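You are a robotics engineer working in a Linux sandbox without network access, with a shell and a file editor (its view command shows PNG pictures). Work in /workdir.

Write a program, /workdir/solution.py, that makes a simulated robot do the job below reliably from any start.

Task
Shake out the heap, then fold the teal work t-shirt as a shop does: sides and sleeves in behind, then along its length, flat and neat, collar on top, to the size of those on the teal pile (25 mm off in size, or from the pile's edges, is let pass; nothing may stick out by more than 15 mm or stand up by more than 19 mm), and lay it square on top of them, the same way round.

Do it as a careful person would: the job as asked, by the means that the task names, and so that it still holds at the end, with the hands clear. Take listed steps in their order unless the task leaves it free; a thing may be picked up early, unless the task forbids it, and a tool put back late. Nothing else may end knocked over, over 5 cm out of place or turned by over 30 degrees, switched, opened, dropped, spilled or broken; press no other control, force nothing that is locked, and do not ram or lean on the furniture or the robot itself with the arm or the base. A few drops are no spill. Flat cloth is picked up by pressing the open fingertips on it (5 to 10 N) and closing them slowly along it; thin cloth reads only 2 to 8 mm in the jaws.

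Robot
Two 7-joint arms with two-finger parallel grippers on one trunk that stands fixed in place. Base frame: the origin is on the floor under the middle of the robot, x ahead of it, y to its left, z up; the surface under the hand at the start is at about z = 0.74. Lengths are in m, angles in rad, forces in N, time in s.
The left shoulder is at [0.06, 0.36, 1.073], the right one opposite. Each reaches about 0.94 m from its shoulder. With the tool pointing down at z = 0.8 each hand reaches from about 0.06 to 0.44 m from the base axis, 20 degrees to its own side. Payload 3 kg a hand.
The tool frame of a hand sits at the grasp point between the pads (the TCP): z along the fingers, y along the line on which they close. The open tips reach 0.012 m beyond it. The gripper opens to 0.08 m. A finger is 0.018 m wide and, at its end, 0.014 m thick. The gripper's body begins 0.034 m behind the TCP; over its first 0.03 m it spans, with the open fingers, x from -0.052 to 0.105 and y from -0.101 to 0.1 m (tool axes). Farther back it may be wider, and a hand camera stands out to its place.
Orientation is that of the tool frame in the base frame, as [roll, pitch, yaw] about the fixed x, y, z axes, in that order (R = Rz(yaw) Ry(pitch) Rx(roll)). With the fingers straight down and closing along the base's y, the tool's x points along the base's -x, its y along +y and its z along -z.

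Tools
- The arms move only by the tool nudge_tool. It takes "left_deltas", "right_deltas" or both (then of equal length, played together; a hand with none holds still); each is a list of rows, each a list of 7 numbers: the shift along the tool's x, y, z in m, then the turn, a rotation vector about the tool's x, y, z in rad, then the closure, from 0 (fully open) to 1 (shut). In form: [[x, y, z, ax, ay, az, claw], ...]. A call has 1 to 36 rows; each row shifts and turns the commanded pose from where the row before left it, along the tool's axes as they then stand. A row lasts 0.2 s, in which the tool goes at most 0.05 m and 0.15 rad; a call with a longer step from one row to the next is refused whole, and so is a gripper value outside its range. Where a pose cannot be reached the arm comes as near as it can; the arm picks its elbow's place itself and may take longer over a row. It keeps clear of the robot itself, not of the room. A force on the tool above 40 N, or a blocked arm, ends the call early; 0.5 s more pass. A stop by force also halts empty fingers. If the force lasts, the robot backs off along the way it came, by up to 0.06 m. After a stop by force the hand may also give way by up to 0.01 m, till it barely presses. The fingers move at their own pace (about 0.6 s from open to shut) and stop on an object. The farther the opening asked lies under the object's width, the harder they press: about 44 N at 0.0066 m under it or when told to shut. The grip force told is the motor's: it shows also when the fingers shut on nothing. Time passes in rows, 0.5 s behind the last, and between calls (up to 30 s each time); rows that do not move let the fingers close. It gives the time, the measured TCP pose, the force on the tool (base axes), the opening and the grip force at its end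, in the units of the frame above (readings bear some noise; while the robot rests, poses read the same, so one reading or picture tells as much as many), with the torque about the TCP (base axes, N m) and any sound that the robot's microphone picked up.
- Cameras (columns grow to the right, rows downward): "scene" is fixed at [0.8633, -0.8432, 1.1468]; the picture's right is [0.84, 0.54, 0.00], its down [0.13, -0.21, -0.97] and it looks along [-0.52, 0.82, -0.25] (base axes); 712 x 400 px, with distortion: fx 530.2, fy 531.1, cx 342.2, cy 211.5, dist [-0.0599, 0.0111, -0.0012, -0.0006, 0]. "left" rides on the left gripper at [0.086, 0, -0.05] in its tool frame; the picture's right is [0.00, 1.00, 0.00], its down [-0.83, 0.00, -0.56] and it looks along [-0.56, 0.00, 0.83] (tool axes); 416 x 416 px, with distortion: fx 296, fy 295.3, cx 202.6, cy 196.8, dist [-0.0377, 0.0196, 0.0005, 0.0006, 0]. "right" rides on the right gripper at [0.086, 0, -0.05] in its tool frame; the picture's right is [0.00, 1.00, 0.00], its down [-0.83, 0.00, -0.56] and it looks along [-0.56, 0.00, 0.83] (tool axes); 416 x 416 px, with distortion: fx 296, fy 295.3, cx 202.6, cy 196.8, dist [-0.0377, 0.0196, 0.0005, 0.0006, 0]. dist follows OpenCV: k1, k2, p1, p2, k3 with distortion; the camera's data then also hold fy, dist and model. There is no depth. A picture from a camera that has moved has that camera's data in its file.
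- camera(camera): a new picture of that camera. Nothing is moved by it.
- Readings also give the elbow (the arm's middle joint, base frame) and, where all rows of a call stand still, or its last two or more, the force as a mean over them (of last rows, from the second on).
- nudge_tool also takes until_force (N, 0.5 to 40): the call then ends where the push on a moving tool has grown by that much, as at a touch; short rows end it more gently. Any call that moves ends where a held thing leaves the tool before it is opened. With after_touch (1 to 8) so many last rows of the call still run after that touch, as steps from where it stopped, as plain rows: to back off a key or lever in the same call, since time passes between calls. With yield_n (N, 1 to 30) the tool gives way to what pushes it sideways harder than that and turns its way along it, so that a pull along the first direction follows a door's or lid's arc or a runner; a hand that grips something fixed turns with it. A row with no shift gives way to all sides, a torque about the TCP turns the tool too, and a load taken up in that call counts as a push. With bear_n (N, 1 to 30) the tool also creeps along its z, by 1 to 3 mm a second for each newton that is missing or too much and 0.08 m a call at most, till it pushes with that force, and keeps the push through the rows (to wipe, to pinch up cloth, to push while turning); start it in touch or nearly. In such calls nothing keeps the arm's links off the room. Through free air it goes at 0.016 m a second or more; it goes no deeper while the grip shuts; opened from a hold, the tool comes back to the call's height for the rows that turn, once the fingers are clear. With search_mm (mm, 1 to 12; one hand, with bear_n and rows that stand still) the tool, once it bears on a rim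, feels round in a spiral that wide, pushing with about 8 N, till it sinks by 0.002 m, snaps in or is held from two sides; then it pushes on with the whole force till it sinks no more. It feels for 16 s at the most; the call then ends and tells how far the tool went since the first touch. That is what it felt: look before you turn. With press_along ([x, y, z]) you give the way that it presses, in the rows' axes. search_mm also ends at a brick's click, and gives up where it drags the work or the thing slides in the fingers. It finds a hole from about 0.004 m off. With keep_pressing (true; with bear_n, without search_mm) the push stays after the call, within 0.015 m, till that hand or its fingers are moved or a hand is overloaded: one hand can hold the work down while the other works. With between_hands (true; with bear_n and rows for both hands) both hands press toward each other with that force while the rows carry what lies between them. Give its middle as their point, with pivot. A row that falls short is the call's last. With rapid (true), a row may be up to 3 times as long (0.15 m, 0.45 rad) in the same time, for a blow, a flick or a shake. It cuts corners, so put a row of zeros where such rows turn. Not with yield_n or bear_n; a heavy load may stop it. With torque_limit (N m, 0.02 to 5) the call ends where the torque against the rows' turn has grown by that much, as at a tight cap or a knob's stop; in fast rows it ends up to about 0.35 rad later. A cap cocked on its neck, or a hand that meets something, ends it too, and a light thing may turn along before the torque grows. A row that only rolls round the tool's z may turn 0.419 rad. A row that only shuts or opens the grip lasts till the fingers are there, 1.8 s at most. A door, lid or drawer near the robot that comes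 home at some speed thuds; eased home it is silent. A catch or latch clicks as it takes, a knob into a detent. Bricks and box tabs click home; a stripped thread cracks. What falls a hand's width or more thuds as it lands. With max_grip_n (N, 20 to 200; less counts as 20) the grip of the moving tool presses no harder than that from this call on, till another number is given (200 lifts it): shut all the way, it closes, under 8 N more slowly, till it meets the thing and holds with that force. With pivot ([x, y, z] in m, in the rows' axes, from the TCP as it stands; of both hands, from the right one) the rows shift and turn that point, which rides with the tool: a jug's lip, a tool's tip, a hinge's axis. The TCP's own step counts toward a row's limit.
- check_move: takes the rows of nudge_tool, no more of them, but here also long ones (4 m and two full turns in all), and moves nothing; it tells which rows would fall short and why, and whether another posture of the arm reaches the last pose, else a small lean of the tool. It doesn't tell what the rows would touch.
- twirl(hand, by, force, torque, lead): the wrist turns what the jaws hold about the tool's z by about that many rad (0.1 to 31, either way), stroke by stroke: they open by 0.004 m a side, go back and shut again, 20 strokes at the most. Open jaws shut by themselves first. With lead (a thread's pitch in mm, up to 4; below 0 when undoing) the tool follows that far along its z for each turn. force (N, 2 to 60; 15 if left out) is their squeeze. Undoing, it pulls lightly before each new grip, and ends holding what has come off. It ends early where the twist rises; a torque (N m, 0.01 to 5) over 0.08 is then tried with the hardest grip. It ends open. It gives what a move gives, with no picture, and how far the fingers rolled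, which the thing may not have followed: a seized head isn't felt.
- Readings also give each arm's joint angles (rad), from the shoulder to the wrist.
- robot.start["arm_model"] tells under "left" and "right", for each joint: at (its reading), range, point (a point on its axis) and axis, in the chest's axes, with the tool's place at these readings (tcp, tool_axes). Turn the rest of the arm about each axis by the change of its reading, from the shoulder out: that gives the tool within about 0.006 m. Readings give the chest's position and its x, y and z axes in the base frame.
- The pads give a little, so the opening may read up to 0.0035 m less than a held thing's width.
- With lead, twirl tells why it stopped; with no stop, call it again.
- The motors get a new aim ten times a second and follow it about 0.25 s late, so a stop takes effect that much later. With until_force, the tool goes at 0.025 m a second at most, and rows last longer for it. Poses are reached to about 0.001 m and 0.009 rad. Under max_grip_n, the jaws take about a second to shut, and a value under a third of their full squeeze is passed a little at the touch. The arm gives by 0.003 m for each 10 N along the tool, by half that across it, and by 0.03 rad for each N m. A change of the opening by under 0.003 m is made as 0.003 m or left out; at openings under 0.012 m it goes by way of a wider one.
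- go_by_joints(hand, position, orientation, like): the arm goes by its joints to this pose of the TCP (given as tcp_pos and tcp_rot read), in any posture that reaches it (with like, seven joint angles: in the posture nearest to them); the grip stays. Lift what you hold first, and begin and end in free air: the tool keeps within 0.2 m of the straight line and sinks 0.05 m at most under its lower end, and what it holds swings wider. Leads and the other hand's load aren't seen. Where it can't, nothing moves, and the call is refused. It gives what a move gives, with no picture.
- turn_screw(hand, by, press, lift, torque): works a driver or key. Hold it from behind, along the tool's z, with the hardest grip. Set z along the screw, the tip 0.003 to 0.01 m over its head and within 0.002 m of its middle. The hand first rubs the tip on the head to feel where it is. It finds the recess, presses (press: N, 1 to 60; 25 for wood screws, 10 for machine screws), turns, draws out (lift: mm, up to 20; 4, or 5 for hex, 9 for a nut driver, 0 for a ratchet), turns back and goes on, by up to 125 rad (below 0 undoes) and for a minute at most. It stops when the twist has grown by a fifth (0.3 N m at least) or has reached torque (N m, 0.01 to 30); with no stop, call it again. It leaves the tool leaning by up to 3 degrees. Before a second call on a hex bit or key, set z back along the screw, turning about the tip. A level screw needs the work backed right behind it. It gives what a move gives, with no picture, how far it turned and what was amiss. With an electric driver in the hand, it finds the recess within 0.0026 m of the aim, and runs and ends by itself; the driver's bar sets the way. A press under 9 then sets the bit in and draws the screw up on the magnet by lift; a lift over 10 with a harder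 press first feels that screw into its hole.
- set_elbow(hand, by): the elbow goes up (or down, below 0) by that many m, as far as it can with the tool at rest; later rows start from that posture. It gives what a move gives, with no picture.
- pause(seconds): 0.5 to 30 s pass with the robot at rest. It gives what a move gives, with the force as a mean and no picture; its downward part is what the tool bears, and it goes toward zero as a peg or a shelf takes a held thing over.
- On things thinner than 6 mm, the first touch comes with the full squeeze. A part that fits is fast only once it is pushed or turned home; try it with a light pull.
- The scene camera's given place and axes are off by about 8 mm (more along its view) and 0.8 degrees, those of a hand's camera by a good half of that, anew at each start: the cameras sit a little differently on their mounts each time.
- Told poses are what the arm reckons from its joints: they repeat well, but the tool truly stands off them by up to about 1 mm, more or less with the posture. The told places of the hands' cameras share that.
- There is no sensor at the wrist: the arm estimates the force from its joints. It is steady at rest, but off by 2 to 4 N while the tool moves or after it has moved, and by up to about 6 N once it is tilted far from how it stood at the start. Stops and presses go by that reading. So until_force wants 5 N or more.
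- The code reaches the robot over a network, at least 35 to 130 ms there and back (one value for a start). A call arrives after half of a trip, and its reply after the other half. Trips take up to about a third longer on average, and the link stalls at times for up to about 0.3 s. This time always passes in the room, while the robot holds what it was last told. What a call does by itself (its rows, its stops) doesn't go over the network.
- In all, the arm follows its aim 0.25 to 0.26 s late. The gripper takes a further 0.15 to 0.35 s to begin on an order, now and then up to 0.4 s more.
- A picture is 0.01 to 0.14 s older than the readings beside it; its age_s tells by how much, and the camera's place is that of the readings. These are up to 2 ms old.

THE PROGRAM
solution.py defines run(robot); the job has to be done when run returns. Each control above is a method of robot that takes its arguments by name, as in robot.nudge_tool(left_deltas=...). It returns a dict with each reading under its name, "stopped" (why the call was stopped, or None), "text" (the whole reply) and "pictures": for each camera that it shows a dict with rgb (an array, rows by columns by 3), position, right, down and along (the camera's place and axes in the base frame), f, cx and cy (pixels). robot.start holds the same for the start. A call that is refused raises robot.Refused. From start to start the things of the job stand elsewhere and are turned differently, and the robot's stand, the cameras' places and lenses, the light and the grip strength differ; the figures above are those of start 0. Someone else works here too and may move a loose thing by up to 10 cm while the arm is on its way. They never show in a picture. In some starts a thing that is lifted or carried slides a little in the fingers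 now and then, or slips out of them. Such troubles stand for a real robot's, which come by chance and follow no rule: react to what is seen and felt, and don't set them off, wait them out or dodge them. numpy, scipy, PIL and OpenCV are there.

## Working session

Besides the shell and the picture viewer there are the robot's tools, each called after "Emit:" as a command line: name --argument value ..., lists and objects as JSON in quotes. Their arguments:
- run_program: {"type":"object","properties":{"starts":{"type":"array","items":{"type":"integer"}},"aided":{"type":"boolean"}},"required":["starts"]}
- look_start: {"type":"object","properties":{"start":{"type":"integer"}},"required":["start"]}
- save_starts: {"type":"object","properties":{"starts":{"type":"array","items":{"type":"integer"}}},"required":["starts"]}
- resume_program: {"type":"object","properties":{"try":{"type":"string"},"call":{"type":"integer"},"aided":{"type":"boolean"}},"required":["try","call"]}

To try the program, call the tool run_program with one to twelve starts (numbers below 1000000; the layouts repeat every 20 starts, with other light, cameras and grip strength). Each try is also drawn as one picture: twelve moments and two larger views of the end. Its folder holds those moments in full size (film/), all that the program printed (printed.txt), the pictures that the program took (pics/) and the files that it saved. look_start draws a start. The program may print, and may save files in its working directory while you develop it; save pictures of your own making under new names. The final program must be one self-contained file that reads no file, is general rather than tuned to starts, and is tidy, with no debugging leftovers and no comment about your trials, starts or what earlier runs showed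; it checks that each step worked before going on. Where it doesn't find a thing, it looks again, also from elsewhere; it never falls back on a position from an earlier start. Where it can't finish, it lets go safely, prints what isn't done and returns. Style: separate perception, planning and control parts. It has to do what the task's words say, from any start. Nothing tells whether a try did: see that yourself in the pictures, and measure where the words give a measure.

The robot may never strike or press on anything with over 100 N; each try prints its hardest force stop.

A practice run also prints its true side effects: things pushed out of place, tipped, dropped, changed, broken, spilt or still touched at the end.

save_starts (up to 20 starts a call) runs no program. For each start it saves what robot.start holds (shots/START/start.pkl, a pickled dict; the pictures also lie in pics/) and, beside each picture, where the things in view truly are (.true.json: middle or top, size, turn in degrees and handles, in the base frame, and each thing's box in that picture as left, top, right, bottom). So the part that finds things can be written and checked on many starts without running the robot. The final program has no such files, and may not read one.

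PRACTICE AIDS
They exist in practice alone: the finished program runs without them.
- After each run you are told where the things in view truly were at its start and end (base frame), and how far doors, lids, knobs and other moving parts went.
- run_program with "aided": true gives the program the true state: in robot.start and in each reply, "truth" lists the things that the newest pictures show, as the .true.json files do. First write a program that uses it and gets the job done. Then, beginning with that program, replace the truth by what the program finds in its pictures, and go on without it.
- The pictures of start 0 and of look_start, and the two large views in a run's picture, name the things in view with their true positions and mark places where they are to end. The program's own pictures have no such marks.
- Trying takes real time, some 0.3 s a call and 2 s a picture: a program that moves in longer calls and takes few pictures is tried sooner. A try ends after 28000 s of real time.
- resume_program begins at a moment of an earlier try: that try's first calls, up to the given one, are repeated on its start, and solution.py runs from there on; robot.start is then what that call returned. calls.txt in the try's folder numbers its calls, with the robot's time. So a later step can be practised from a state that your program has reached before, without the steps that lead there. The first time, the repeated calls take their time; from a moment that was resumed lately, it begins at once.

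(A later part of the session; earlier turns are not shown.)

View /workdir/dev/v.png

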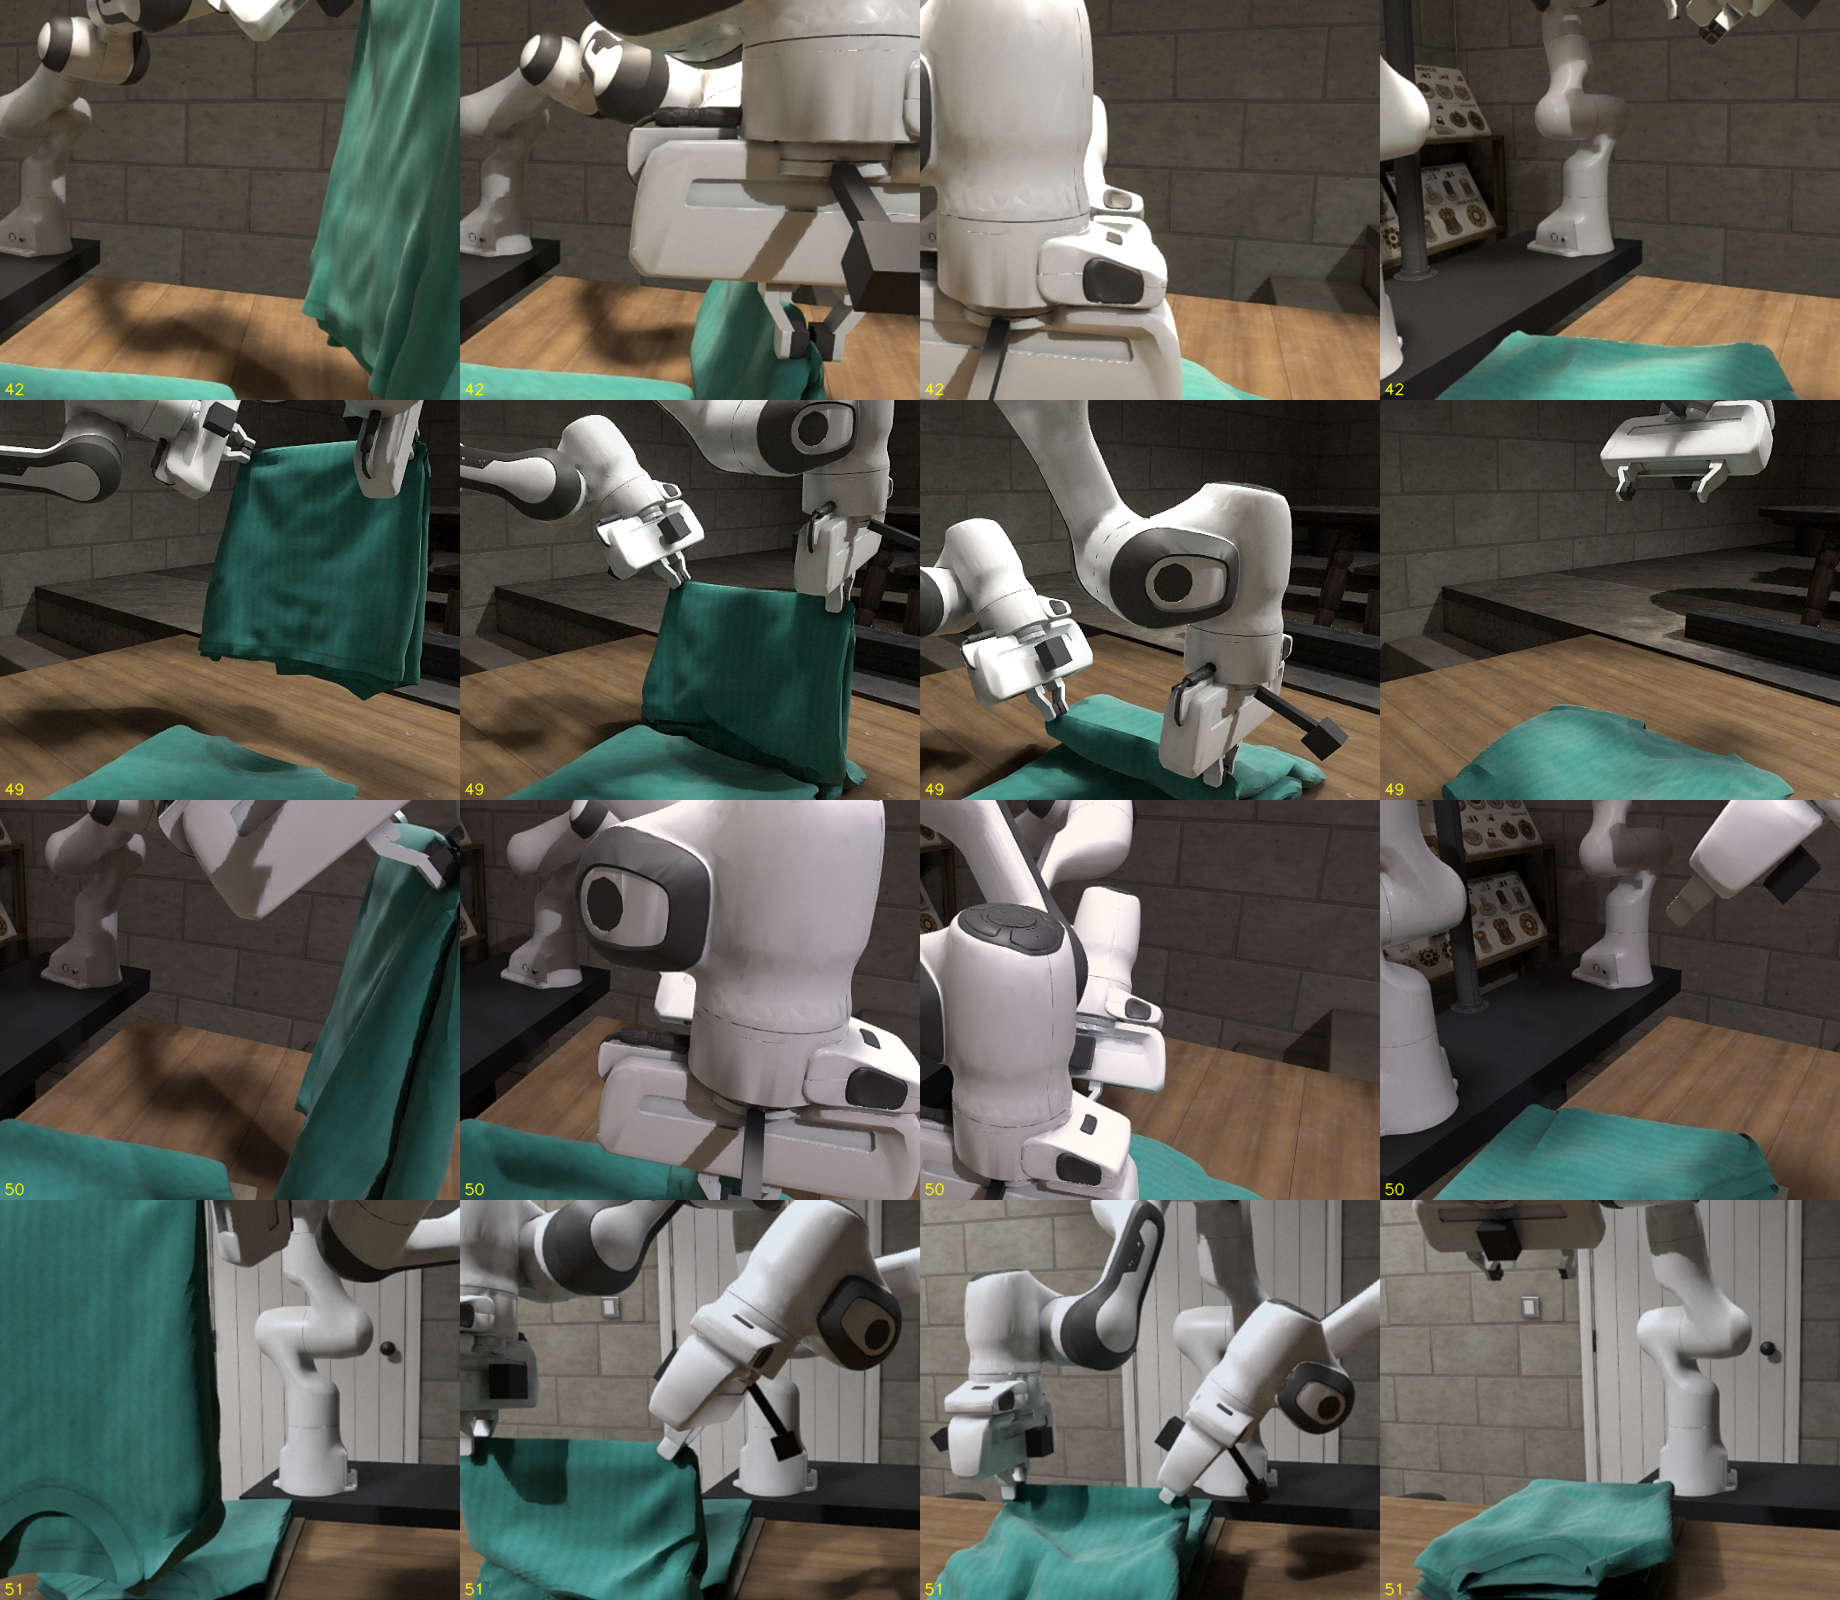

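```bash
cd /workdir; wc -l src/*.py; cat src/1_head.py src/3_plan.py
```

```text
   67 src/1_head.py
  354 src/2_see.py
  221 src/3_plan.py
  124 src/4_ctrl.py
  377 src/5_job.py
   59 src/9_dev.py
 1202 total
"""Shake out a t-shirt, fold it as a shop does and lay it square on the pile."""
import contextlib
import re

import cv2
import numpy as np
from scipy.ndimage import map_coordinates
from scipy.optimize import least_squares
from scipy.spatial.transform import Rotation

TABLE = 0.74
HANDS = ("left", "right")
OTHER = {"left": "right", "right": "left"}
SIDE = {"left": 1, "right": -1}
SHOULDER = {"left": np.array([0.06, 0.36, 1.073]), "right": np.array([0.06, -0.36, 1.073])}
REACH = (0.27, 0.87)
QUARTER = np.pi / 2
rad = np.radians


class Trouble(Exception):
    """A step did not come out as it should."""


def vec(*values):
    return np.array(values, float)


def norm(v):
    return float(np.linalg.norm(v))


def unit(v):
    return np.asarray(v, float) / max(norm(v), 1e-9)


def heading(a):
    return vec(np.cos(a), np.sin(a))


def angle(v):
    return float(np.arctan2(v[1], v[0]))


def perp(v):
    return vec(-v[1], v[0])


def wrap(a, period=2 * np.pi):
    return (a + period / 2) % period - period / 2


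class Frame:
    """Axes on the table: v runs along the heading, u to the left of it."""

    def __init__(self, origin, turn):
        self.origin, self.turn = np.asarray(origin, float), turn
        self.along, self.across = heading(turn), perp(heading(turn))

    def point(self, v, u):
        return self.origin + np.multiply.outer(v, self.along) + np.multiply.outer(u, self.across)

    def coords(self, points):
        offset = np.asarray(points)[..., :2] - self.origin
        return offset @ self.along, offset @ self.across


# ------------------------------------------------------------------ planning
# A pose is [x, y, z, yaw, lean_x, lean_y, closure]. With yaw 0 the jaws close along y and the
# camera is on the robot's side; lean is the way the fingers point off the vertical, times the angle.
# A closure of NaN leaves the jaws as they are.

DOWN = np.diag([-1.0, 1.0, -1.0])
CAMERA_PLACE = vec(0.086, 0, -0.05)
CAMERA_AXIS = vec(-0.561, 0, 0.828)
KEEP = np.nan
FINGER_HALF = 0.009
BOARD_RIM = 0.014
SHARPEST_BEND = 3.0
BESIDE = Frame((0.48, -0.44), rad(9))
CARRY_LEAN = {"left": rad(35), "right": 0.0}


def tool_axes(yaw, lean):
    tilt = Rotation.from_rotvec([lean[1], -lean[0], 0])
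    return (tilt * Rotation.from_rotvec([0, 0, yaw])).as_matrix() @ DOWN


def yaw_and_lean(axes):
    lean = unit(axes[:2, 2]) * np.arccos(np.clip(-axes[2, 2], -1, 1))
    level = tool_axes(0, lean)
    return np.arctan2(-axes[:, 0] @ level[:, 1], axes[:, 0] @ level[:, 0]), lean


def azimuth(hand, place):
    return angle(np.asarray(place)[:2] - SHOULDER[hand][:2])


def middle_yaw(hand, place):
    """The yaw at which the wrist stands in the middle of its range."""
    return azimuth(hand, place) - SIDE[hand] * np.pi / 4


def stretch(hand, place, lean):
    """The distance from shoulder to wrist that a pose needs; the arm allows 0.719 m."""
    fingers = tool_axes(0, lean)[:, 2]
    flange = np.asarray(place) - 0.21 * fingers - SHOULDER[hand]
    along = flange @ fingers
    return np.hypot(along, norm(flange - along * fingers) - 0.088)


def easy_lean(hand, place, way=None, most=90, limit=0.68):
    """The least lean along a direction that keeps the elbow bent."""
    way = heading(azimuth(hand, place)) if way is None else way
    tilts = rad(np.arange(0, most + 1.0, 2))
    needs = np.array([stretch(hand, place, tilt * way) for tilt in tilts])
    return tilts[np.argmax(needs <= max(limit, needs.min() + 0.004))] * way


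def pose(hand, place, yaw=None, lean=None, closure=KEEP):
    yaw = azimuth(hand, place) if yaw is None else yaw
    lean = easy_lean(hand, place) if lean is None else lean
    if np.isscalar(lean):
        lean = lean * heading(azimuth(hand, place))
    middle = middle_yaw(hand, place)
    return vec(*place, middle + wrap(yaw - middle), *lean, closure)


def camera_pose(hand, eye, target, yaw=None):
    """The pose that puts a hand's camera at a place and aims it at a target."""
    sight = unit(target - eye)
    yaw = angle(sight) if yaw is None else yaw
    lean = least_squares(lambda lean: tool_axes(yaw, lean) @ CAMERA_AXIS - sight, [0, 0]).x
    return pose(hand, eye - tool_axes(yaw, lean) @ CAMERA_PLACE, yaw, lean, 0.0)


def shifted(start, dx=0.0, dy=0.0, dz=0.0, closure=None):
    moved = start + vec(dx, dy, dz, 0, 0, 0, 0)
    if closure is not None:
        moved[6] = closure
    return moved


def turn_between(a, b):
    return Rotation.from_matrix(tool_axes(a[3], a[4:6]).T @ tool_axes(b[3], b[4:6])).magnitude()


def interpolate(starts, ways, step, turn):
    """One pose per row for each hand; the hands pass their way points together."""
    now, paths = dict(starts), {hand: [] for hand in ways}
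    for k in range(max(map(len, ways.values()))):
        goals, count = {}, 1
        for hand, way in ways.items():
            goal = way[min(k, len(way) - 1)]
            goals[hand] = np.where(np.isnan(goal), now[hand], goal)
            marks = np.linspace(now[hand], goals[hand], 5)
            turned = sum(turn_between(a, b) for a, b in zip(marks, marks[1:]))
            count = max(count, int(np.ceil(max(norm(marks[-1, :3] - marks[0, :3]) / step, turned / turn))))
        for hand in ways:
            paths[hand] += list(np.linspace(now[hand], goals[hand], count + 1)[1:])
        now = goals
    return paths


def calmed(path, rows):
    """A path averaged over one swing of the hanging cloth, so that it leaves no swing behind."""
    padded = np.array([path[0]] * (rows - 1) + list(path) + [path[-1]] * (rows - 1))
    return [padded[k:k + rows].mean(0) for k in range(len(path) + rows - 1)]


def to_rows(place, axes, path, scale=1):
    """Poses as steps in the tool's own axes."""
    rows = []
    for goal in path:
        shift = axes.T @ (goal[:3] - place)
        turn = Rotation.from_matrix(axes.T @ tool_axes(goal[3], goal[4:6])).as_rotvec()
        shift *= min(1, 0.0499 * scale / max(norm(shift), 1e-9))
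        turn *= min(1, 0.1499 * scale / max(norm(turn), 1e-9))
        rows.append([*map(float, shift), *map(float, turn), float(np.clip(goal[6], 0, 1))])
        place, axes = place + axes @ shift, axes @ Rotation.from_rotvec(turn).as_matrix()
    return rows


def pinch_pose(hand, place, closing, near_yaw=None):
    """Fingertips on the cloth, closing along a direction, with the wrist in easy range.

    Far out the hand has to lean. It then closes across its reach with the camera on the high side,
    so that both fingertips and nothing else meet the table."""
    tcp = vec(*place, TABLE + 0.012)
    lean = easy_lean(hand, tcp, most=34, limit=0.70)
    if norm(lean) > rad(5):
        return pose(hand, tcp, azimuth(hand, place) + np.pi, lean)
    near_yaw = middle_yaw(hand, place) if near_yaw is None else near_yaw
    return pose(hand, tcp, near_yaw + wrap(angle(closing) + QUARTER - near_yaw, np.pi), 0)


def can_pinch(hand, place, pile):
    """Within reach, on the table, and with room for the palm beside the pile."""
    column, row = np.clip(np.round(cells(place)).astype(int), 0, np.array(MAP_SHAPE[::-1]) - 1)
    return ON_TABLE[row, column] and pile.outside(place) > 0.1 and REACH[0] < norm(place - SHOULDER[hand][:2]) < REACH[1]


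def within_reach(hand, place):
    """The nearest place on the table at which a hand can still let go of cloth."""
    offset = place - SHOULDER[hand][:2]
    return SHOULDER[hand][:2] + offset * min(1, (REACH[1] + 0.005) / norm(offset))


def sheet_pose(hand, place, yaw, forward):
    """A hand that holds up an edge: it leans only across that edge."""
    return pose(hand, place, yaw, easy_lean(hand, place, forward))


def upright_pose(hand, place, yaw):
    """A hand as upright as its reach allows."""
    return pose(hand, place, yaw, easy_lean(hand, place, most=60, limit=0.70))


def carrying_poses(frame, v, holds, z):
    """Both hands at the corners of the packet's fold.

    A turn within the hanging cloth would pleat it, so each keeps its lean along the fold; both swing about the fold."""
    for swing in rad(np.arange(0, 61, 3)):
        poses = {}
        for hand, u in holds.items():
            leaning = tool_axes(frame.turn - SIDE[hand] * QUARTER, -SIDE[hand] * CARRY_LEAN[hand] * frame.across)
            yaw, lean = yaw_and_lean(tool_axes(0, swing * frame.along) @ DOWN @ leaning)
            poses[hand] = pose(hand, vec(*frame.point(v, u), z), yaw, lean)
        if all(stretch(hand, p[:3], p[4:6]) < 0.712 for hand, p in poses.items()):
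            break
    return poses


def low_pose(hand, place, most=50):
    """A hand that reaches across under the other arm: the farther out, the flatter."""
    far = norm(place[:2] - SHOULDER[hand][:2])
    return pose(hand, place, azimuth(hand, place) + np.pi, rad(np.clip(110 * (far - 0.35), 0, most)))


def fold_arc(grip, landing, rise, first, last):
    """Places on a flattened half circle from a grip to its landing, at two heights over the table."""
    return [vec(*(grip + (landing - grip) * (1 - np.cos(t)) / 2),
                TABLE + first + (last - first) * t / np.pi + rise * norm(landing - grip) / 2 * np.sin(t))
            for t in np.linspace(0, np.pi, 9)[1:]]


def place_beside(shirt, pile):
    """Where both hands reach the pile: as close to the folded shirt as its board allows."""
    v, u = BESIDE.coords(shirt.points)
    edge = u[abs(v) < pile.length / 2 + 0.02].min(initial=0.3)
    return Frame(BESIDE.point(0, min(edge - pile.width / 2 - BOARD_RIM - 0.02, 0.02)), BESIDE.turn)


def push_tracks(pile, goal, side):
    """Two strokes that push the board by one long edge; each lists the fingertips' frames.

    The board only runs square to the pushed edge, so it is steered along two arcs,
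    each pushed off its middle by what the bend needs."""
    travel = goal.origin - pile.origin
    first, last, length = pile.turn - side * QUARTER, goal.turn - side * QUARTER, norm(travel) / 2
    between = first + wrap(2 * angle(travel) - (first + last) / 2 - first)
    between = np.clip(between, max(first, last) - SHARPEST_BEND * length, min(first, last) + SHARPEST_BEND * length)
    start, tracks = pile.origin, []
    for a, b in ((first, between), (between, last)):
        bend = (b - a) / length
        offset = -np.clip(0.024 * bend * (1 + 0.08 * bend ** 2), -0.11, 0.11)
        middles = [Frame(start + t * length * heading(a + t * (b - a) / 2), a + t * (b - a)) for t in np.linspace(0, 1, 5)]
        tracks.append([Frame(m.point(-pile.width / 2 - BOARD_RIM - FINGER_HALF, offset), m.turn) for m in middles])
        start = middles[-1].origin
    return tracks


def pushing_pose(frame, back, z, flat):
    """The open right hand at the board's edge: nearly upright, or flat so that its palm stays off the shirt on top."""
    yaw, lean = (frame.turn + np.pi, rad(49)) if flat else (frame.turn, rad(9))
    return pose("right", vec(*frame.point(-back, 0), z), yaw, lean * frame.along, 0.0)


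def laying_track(pile, length):
    """Places (v, z) of the fold while a hanging packet is laid on the pile.

    Its ends are let down behind the pile and drawn up over the far edge, which combs them flat."""
    near, far = -pile.length / 2 + 0.022, pile.length / 2
    low = TABLE + length - V['dump']
    return [(far + 0.075, TABLE + length + 0.09), (far + 0.075, TABLE + length), (far + 0.02, low),
            (far - 0.75 * (low - PILE_TOP), PILE_TOP + 0.08), (near + 0.03, PILE_TOP + 0.055), (near, PILE_TOP + 0.038)]
```

```bash
cd /workdir; cat src/5_job.py
```

```text
# ------------------------------------------------------------------- the job

FOLDING_PLACE = Frame((0.25, -0.138), rad(7))
MIDDLE_Y = -0.12
DIAGONAL = 0.65
SHIRT_LENGTH = 0.68
SIDE_SLACK = 0.055
LENGTH_SLACK = 0.04
SWING_ROWS = 7
ATTEMPTS = 4


def require(condition, complaint):
    if not condition:
        raise Trouble(complaint)


class Job:
    def __init__(self, robot):
        self.arms = Arms(robot)
        self.pile = None
        self.home = None
        self.face_down = False
        self.last_lobe = vec(0, 0)

    # Looking

    def calibrate(self):
        """Find how each hand camera sits on its mount, from four views of the table."""
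        views = {hand: [] for hand in HANDS}
        for eye, target, yaw in [((0.35, 0.18, 1.15), (0.5, 0.2), 40), ((0.62, 0.2, 1.2), (0.5, 0.2), -160),
                                 ((0.5, 0.3, 1.25), (0.52, 0.1), -70), ((0.38, 0.22, 1.4), (0.55, 0.12), 0)]:
            self.arms.go({hand: camera_pose(hand, vec(eye[0], MIDDLE_Y + SIDE[hand] * eye[1], eye[2]),
                                            vec(target[0], MIDDLE_Y + SIDE[hand] * target[1], TABLE),
                                            SIDE[hand] * rad(yaw)) for hand in HANDS})
            for hand in HANDS:
                views[hand].append(self.arms.look(hand))
        self.arms.mounts = {hand: calibrate(views[hand]) for hand in HANDS}
        dbg('mounts', mounts=self.arms.mounts)  #DEV

    def survey(self):
        """Look down with both cameras, from elsewhere if need be; finds the pile and returns the shirt's patch."""
        arms = self.arms
        for dx, dy in ((0, 0), (0.08, -0.15), (-0.05, 0.15)):
            arms.go({"left": camera_pose("left", vec(0.40 + dx, 0.02 + dy, 1.42), vec(0.64 + dx, dy - 0.08, TABLE), 0),
                     "right": camera_pose("right", vec(0.40 + dx, dy - 0.42, 1.42), vec(0.62 + dx, dy - 0.44, TABLE), 0)})
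            for hand in HANDS:
                arms.unwind(hand)
            views = [arms.look(hand) for hand in HANDS]
            self.pile = track_pile(views[1], self.pile) if self.pile else find_pile(views[1])
            if self.pile and find_shirt(views, self.pile):
                return self.shirt_in(views)
        raise Trouble("the shirt or the pile is not in sight")

    def look_at_pile(self, v=0.0, u=0.0, z=1.3):
        """A view of the pile from a place over it."""
        pile = self.pile
        self.arms.go({"left": pose("left", vec(0.4, 0.1, 1.25)),
                      "right": camera_pose("right", vec(*pile.point(v, u), z), vec(*pile.origin, PILE_TOP), pile.turn)})
        return self.arms.look("right")

    def measure_pile(self):
        """Take the pile's size from straight above, where its sides do not show."""
        self.survey()
        self.pile = find_pile(self.look_at_pile(-0.06)) or self.pile
        dbg('pile size', self.pile.origin, np.degrees(self.pile.turn), self.pile.length, self.pile.width)  #DEV

    def shirt_in(self, views):
        shirt = find_shirt(views, self.pile)
        require(shirt, "the shirt is not in sight")
        dbg('shirt', self.pile.origin, np.degrees(self.pile.turn), shirt.area, shirt=shirt.outline, pile=self.pile.corners())  #DEV
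        return shirt

    def body(self, shirt, guess):
        body = fit_body(shirt, guess)
        dbg('body', body.origin, np.degrees(body.turn), body.length, body.width)  #DEV
        dbg('edges', [[round(edge_at(shirt, body, v, side) * 1000) for v in np.arange(-0.575, 0, 0.05)] for side in (1, -1)])  #DEV
        return body

    # Moving both hands

    def pair(self, x, z, apart):
        """Both hands side by side, with the cloth between them."""
        return {hand: pose(hand, vec(x, MIDDLE_Y + SIDE[hand] * apart / 2, z), 0) for hand in HANDS}

    def raised(self):
        return {hand: shifted(self.arms.here(hand), dz=0.15 * (self.arms.place(hand)[2] < 0.85)) for hand in HANDS}

    def carry(self, pairs, **options):
        self.arms.go({hand: [pair[hand] for pair in pairs] for hand in HANDS}, **options)

    def tighten(self, most):
        """Move the hands apart till the cloth is taut; returns how far apart they should stay."""
        arms = self.arms
        way = unit(arms.place("left") - arms.place("right"))
        arms.go({hand: shifted(arms.here(hand), *(SIDE[hand] * most / 2 * way)) for hand in HANDS},
                slack=1, until_force=5)
        arms.check_grip(HANDS)
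        apart = norm(arms.place("left") - arms.place("right")) - 0.012
        dbg('apart', apart)  #DEV
        return apart

    def put_down(self):
        """Lower cloth that hangs from a hand onto the middle of the table, open both hands and raise them."""
        arms = self.arms
        with contextlib.suppress(Trouble):
            if any(arms.holds(hand) and arms.place(hand)[2] > TABLE + 0.25 for hand in HANDS):
                self.carry([self.raised(), self.pair(0.55, 1.3, 0.3), self.pair(0.55, TABLE + 0.12, 0.3)])
        with contextlib.suppress(Trouble):
            arms.let_go([hand for hand in HANDS if arms.holds(hand) or arms.place(hand)[2] < 1.0], 0.15)

    # Opening the heap

    def pinch_tip(self, hand, shirt, tip):
        inward = shirt.inward(tip)
        dbg('tip', hand, tip, inward, marks=[tip])  #DEV
        require(can_pinch(hand, tip + 0.02 * inward, self.pile), f"the {hand} hand cannot get at the shirt's tip")
        self.arms.pinch({hand: pinch_pose(hand, tip + 0.02 * inward, inward)}, tip + 0.1 * inward)

    def take_lobe(self, shirt):
        """Pinch the part that sticks out most; returns the hand that holds it."""
        for place in shirt.lobes():
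            for hand in ("right", "left"):
                if can_pinch(hand, place + 0.02 * shirt.inward(place), self.pile) and norm(place - self.last_lobe) > 0.03:
                    self.last_lobe = place
                    self.pinch_tip(hand, shirt, place)
                    return hand
        raise Trouble("the shirt is out of reach")

    def hang(self, hand, over):
        """Lift the shirt clear of the table; returns the length that hangs down."""
        arms, other = self.arms, OTHER[hand]
        grip = vec(0.52, MIDDLE_Y - 0.02, 1.6)
        watch = camera_pose(other, vec(0.36, grip[1] + 0.62 * SIDE[other], 1.05), vec(*grip[:2], 1.05))
        arms.go({hand: [pose(hand, vec(*over, max(arms.place(hand)[2], 1.0))), pose(hand, grip, lean=rad(80))],
                 other: [shifted(arms.here(other), dz=0.1 * (arms.place(other)[2] < 1.1)), watch]}, calm=SWING_ROWS)
        arms.check_grip([hand])
        length = hanging_length(arms.look(other), self.pile, arms.place(hand))
        dbg('length', hand, length)  #DEV
        require(length > 0.15, "the shirt does not hang from the hand")
        return length

    def take_lowest(self, hand, length):
        """Trail the lowest tip onto the table and pinch it with the other hand."""
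        arms, other = self.arms, OTHER[hand]
        way = vec(0, SIDE[hand])
        spot = vec(0.55, MIDDLE_Y) - 0.1 * way
        touch = pose(hand, vec(*spot, TABLE + length + 0.02))
        trailed = pose(hand, vec(*(spot + 0.38 * way), TABLE + max(length - 0.2, 0.15)))
        watch = camera_pose(other, vec(*(spot - 0.1 * way), 1.2), vec(*(spot + 0.07 * way), TABLE), angle(way))
        arms.go({hand: [touch, trailed], other: [arms.here(other), watch]}, calm=SWING_ROWS)
        shirt = self.shirt_in([arms.look(other)])
        self.pinch_tip(other, shirt, shirt.tip(-way))

    def lay_diagonal(self, keeper, length):
        """Trail the shirt out on the table from both hands; one keeps its hold, the other looks."""
        arms, free, apart = self.arms, OTHER[keeper], min(length - 0.08, 0.66)
        self.carry([self.raised(), self.pair(0.78, 1.24, apart)], calm=6)
        arms.check_grip(HANDS)
        self.carry([self.pair(0.78, 1.18, apart), self.pair(0.40, 0.94, apart), self.pair(0.36, 0.84, apart - 0.02)])
        arms.let_go([free])
        arms.go({free: camera_pose(free, vec(0.45, MIDDLE_Y + SIDE[free] * 0.15, 1.35), vec(0.6, MIDDLE_Y, TABLE), 0)})
        return arms.look(free)

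    def take_sleeves(self, shirt):
        """Work round the shirt from tip to tip till each hand holds the sleeve that lays it face down.

        Hung by a sleeve, its lowest tip is the far corner of the hem. Trailed out by these two,
        it shows its collar, and the other sleeve lies farthest off."""
        arms, hand, over = self.arms, self.take_lobe(shirt), shirt.middle
        for _ in range(6):
            length, other = self.hang(hand, over), OTHER[hand]
            self.take_lowest(hand, length)
            if length < DIAGONAL:
                over = (arms.place("left") + arms.place("right"))[:2] / 2
                arms.go({hand: pose(hand, vec(*arms.place(hand)[:2], TABLE + 0.1))})
                arms.let_go([hand])
                hand = other
                continue
            view = self.lay_diagonal(hand, length)
            shirt = self.shirt_in([view])
            collar = find_collar(shirt)
            hem_side = "left" if collar and collar.along[1] > 0 else "right"
            front = collar and shows_front(view, collar)
            far = shirt.tip(unit(vec(1, SIDE[hem_side] * (0.6 if collar else 0.3))))
            dbg('diagonal', hand, bool(collar), front, hem_side)  #DEV
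            if front and hem_side == other:
                return self.pinch_tip(other, shirt, far)
            arms.let_go([hand])
            hand, over = hem_side if front else "right", shirt.middle
            arms.go({OTHER[hand]: pose(OTHER[hand], vec(0.42, SIDE[OTHER[hand]] * 0.4, 1.15))})
            arms.unwind(OTHER[hand])
            self.pinch_tip(hand, shirt, far)
        raise Trouble("the shirt does not open")

    def show_hem(self):
        """Hold the shirt by its sleeves and trail its hem out on the table."""
        self.carry([self.raised(), self.pair(0.62, 1.32, 0.57)])
        apart = self.tighten(0.14)
        self.carry([self.pair(0.86, 1.3, apart)], calm=6)
        self.carry([self.pair(0.86, 1.23, apart), self.pair(0.42, 1.0, apart), self.pair(0.35, 0.84, apart - 0.05)])
        self.arms.let_go(HANDS)

    def shake_and_lay(self, corners):
        """Take both hem corners, shake the shirt out and lay it with its collar toward the robot."""
        arms, place = self.arms, FOLDING_PLACE
        across = unit(corners["left"] - corners["right"])
        down = -perp(across)
        grips = {hand: corners[hand] - 0.018 * down - 0.015 * SIDE[hand] * across for hand in HANDS}
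        dbg('hem', corners, marks=list(corners.values()))  #DEV
        arms.pinch({hand: pinch_pose(hand, grips[hand], across, angle(down) - SIDE[hand] * np.pi) for hand in HANDS},
                   (grips["left"] + grips["right"]) / 2 - 0.2 * down)

        def held(v, z, apart):
            return {hand: sheet_pose(hand, vec(*place.point(v, SIDE[hand] * apart / 2), z),
                                     place.turn + np.pi, place.along) for hand in HANDS}

        self.carry([self.raised(), held(0.2, 1.42, norm(grips["left"] - grips["right"]) - 0.03)], calm=SWING_ROWS)
        apart = self.tighten(0.1)
        flicks = [held(0.2, z, apart) for z in (1.5, 1.5, 1.39, 1.39) * 2 + (1.42,)]
        arms.play({hand: [shifted(f[hand], closure=1) for f in flicks] for hand in HANDS}, rapid=True)
        arms.check_grip(HANDS)
        self.carry([held(-0.04, 1.42, apart)], calm=SWING_ROWS)
        self.carry([held(v, z, apart) for v, z in np.linspace((-0.04, TABLE + 0.46), (V['hem'], TABLE + 0.04), 8)])
        arms.check_grip(HANDS)
        arms.let_go(HANDS)

    def open_out(self):
        shirt = self.survey()
        if not (self.face_down and find_hem(shirt)):
            self.face_down = False
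            self.take_sleeves(shirt)
            self.show_hem()
            shirt = self.survey()
        corners = find_hem(shirt)
        require(corners, "the hem does not lie out")
        self.face_down = True
        self.shake_and_lay(corners)

    # Folding

    def fold_side(self, hand, shirt, body, hinges):
        """Turn one side in: its own hand takes the hem corner, the other reaches under for the sleeve."""
        arms, side, other = self.arms, SIDE[hand], OTHER[hand]
        holds = {other: sleeve_end(shirt, body, side, other), hand: (-0.028, edge_at(shirt, body, -0.03, side) - V['inset'])}
        grips = {h: body.point(v, side * u) for h, (v, u) in holds.items()}
        landings = {h: within_reach(h, body.point(v, side * (2 * hinges(v) - u + (SIDE_SLACK if h == hand else V['sleeve'])))) for h, (v, u) in holds.items()}
        dbg('grips', holds, marks=[*grips.values(), *landings.values()])  #DEV
        clear = pose(hand, vec(0.7, grips[hand][1], 1.25), body.turn + np.pi)
        arms.go({hand: clear, other: low_pose(other, vec(0.45, MIDDLE_Y, 1.0), 30)})
        arms.unwind(other)
        arms.pinch({other: low_pose(other, vec(*grips[other], TABLE + 0.012), 30)}, body.point(-0.5, 0), NARROW_OPENING)
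        lifted = low_pose(other, vec(*(grips[other] - 0.01 * side * body.across), TABLE + 0.05))
        arms.go({other: [shifted(arms.here(other), dz=0.03), lifted]})
        arms.pinch({hand: pinch_pose(hand, grips[hand], body.across, body.turn + np.pi)}, body.point(-0.2, 0), NARROW_OPENING)
        yaw = arms.here(hand)[3]
        arms.go({hand: [upright_pose(hand, p, yaw) for p in fold_arc(grips[hand], landings[hand], 0.7, 0.02, 0.032)],
                 other: [low_pose(other, p) for p in fold_arc(grips[other], landings[other], 0.6, 0.045, 0.04)]}, step=0.04)
        arms.check_grip(HANDS)
        arms.wipe_off(HANDS, -0.025 * side * body.across)
        arms.go({hand: clear})

    def fold_sides(self):
        def half(v):
            return self.pile.width / 2 - 0.003 - V['taper'] * (1 + v / 0.56)

        shirt = self.survey()
        body = self.body(shirt, FOLDING_PLACE)
        require(find_hem(shirt) and HEM[0] < body.width < HEM[1], "the shirt does not lie flat")
        self.fold_side("right", shirt, body, half)
        shirt = self.survey()
        body = self.body(shirt, body)
        self.fold_side("left", shirt, body, lambda v: 2 * half(v) - edge_at(shirt, body, np.clip(v, -0.5, -0.05), -1))

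    def fold_length(self):
        """Bring the hem over to the shoulders; returns the frame of the strip."""
        arms, shirt = self.arms, self.survey()
        strip = self.body(shirt, FOLDING_PLACE)
        require(abs(strip.width - self.pile.width) < 0.06, "the sides are not folded in")
        fold, arcs, poses = self.pile.length + 0.01 - SHIRT_LENGTH, {}, {}
        holds = {hand: SIDE[hand] * (edge_at(shirt, strip, -0.08, SIDE[hand]) - 0.025) for hand in HANDS}
        level = next((v for v in np.arange(-0.06, -0.2, -0.005)
                      if all(stretch(hand, vec(*strip.point(v, u), TABLE + 0.012), (0, 0)) < 0.70 for hand, u in holds.items())), None)
        require(level, "the hem is out of reach")
        dbg('length fold', fold, level)  #DEV
        for hand, u in holds.items():
            grip, landing = strip.point(level, u), strip.point(2 * fold - level + LENGTH_SLACK, u)
            poses[hand] = pinch_pose(hand, grip, strip.along)
            arcs[hand] = [upright_pose(hand, p, poses[hand][3]) for p in fold_arc(grip, landing, 0.6, 0.017, 0.05)]
        arms.pinch(poses, strip.point(level, 0))
        arms.go(arcs, step=0.04)
        arms.check_grip(HANDS)
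        arms.let_go(HANDS)
        return strip

    # Stacking

    def push_board(self, goal, side):
        """Slide the board with the right hand's open fingertips against one long edge."""
        arms, tracks = self.arms, push_tracks(self.pile, goal, side)
        dbg('push', self.pile.origin, np.degrees(self.pile.turn), goal.origin, np.degrees(goal.turn), [np.degrees(t[-1].turn) for t in tracks])  #DEV

        def against(frame, z, back=0.0):
            return pushing_pose(frame, back, z, side > 0)

        start, end = tracks[0][0], tracks[-1][-1]
        arms.go({"right": [against(start, 1.0, 0.03), against(start, TABLE + 0.1, 0.03), against(start, TABLE + 0.019, 0.02)]}, slack=0.01)
        arms.touch_down(["right"])
        z = arms.place("right")[2] + 0.0032
        for track in tracks:
            arms.go({"right": [against(track[0], z, 0.02)]}, step=0.03)
            arms.go({"right": [against(frame, z) for frame in track] + [against(track[-1], z, 0.02)]}, step=0.012, slack=0.012)
            require(arms.place("right")[2] < z + 0.003, "the fingers ride up on the board")
        arms.go({"right": [against(end, z + 0.01, 0.03), against(end, 1.0, 0.03)]})
        self.pile = self.pile.moved_to(goal)

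    def lay_on_pile(self, shirt, strip):
        """Lift the packet by its fold, which turns it face up, and lay it on the pile collar first."""
        arms, pile = self.arms, self.pile
        end = end_of(shirt, strip)
        edges = {hand: SIDE[hand] * edge_at(shirt, strip, end - 0.03, SIDE[hand]) for hand in HANDS}
        holds = {hand: edges[hand] - SIDE[hand] * 0.02 for hand in HANDS}
        half = (holds["left"] - holds["right"]) / 2 + 0.002
        length = SHIRT_LENGTH + end
        dbg('packet', end, edges, length)  #DEV
        dbg('edges', [[round(edge_at(shirt, strip, v, side) * 1000) for v in np.arange(-0.575, end, 0.025)] for side in (1, -1)])  #DEV
        arms.pinch(carrying_poses(strip, end - 0.012, holds, TABLE + 0.014), strip.point(end - 0.2, 0), NARROW_OPENING)
        track, centred = laying_track(pile, length), {hand: SIDE[hand] * half for hand in HANDS}
        self.carry([carrying_poses(strip, end - back, holds, TABLE + up) for back, up in ((0.03, 0.1), (0.12, 0.3), (0.14, length + 0.11))]
                   + [carrying_poses(pile, track[0][0], centred, track[0][1] + 0.01)], calm=SWING_ROWS)
        arms.check_grip(HANDS)
        arms.robot.camera(camera='scene')  #DEV
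        self.carry([carrying_poses(pile, v, centred, z) for v, z in track[:3]], step=0.03)
        arms.robot.camera(camera='scene')  #DEV
        self.carry([carrying_poses(pile, v, centred, z) for v, z in track[3:4]], step=0.03)
        arms.robot.camera(camera='scene')  #DEV
        self.carry([carrying_poses(pile, v, centred, z) for v, z in track[4:]], step=0.03)
        arms.let_go(HANDS)

    def stack(self, strip):
        shirt = self.survey()
        self.home = self.pile
        self.push_board(place_beside(shirt, self.pile), -1)
        self.lay_on_pile(self.survey(), strip)
        dev_stereo(self)  #DEV
        self.return_board()
        self.pile = track_pile(self.look_at_pile(-0.06), self.pile)

    def return_board(self):
        if self.home and norm(self.pile.origin - self.home.origin) > 0.025:
            seen = track_pile(self.look_at_pile(-0.06), self.pile)
            if norm(seen.origin - self.pile.origin) > 0.025:
                self.pile = seen
            self.push_board(self.home, 1)


V = dict(inset=0.016, hem=0.61, sleeve=0.05, taper=0.016, dump=0.08)


def run(robot):
    job = Job(robot)
    job.calibrate()
    job.measure_pile()
    for _ in range(ATTEMPTS):
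        try:
            job.open_out()
            job.fold_sides()
            job.stack(job.fold_length())
            return
        except Trouble as trouble:
            print("Trouble:", trouble)
            dbg('TROUBLE', trouble)  #DEV
            job.put_down()
            if job.home:
                return
```

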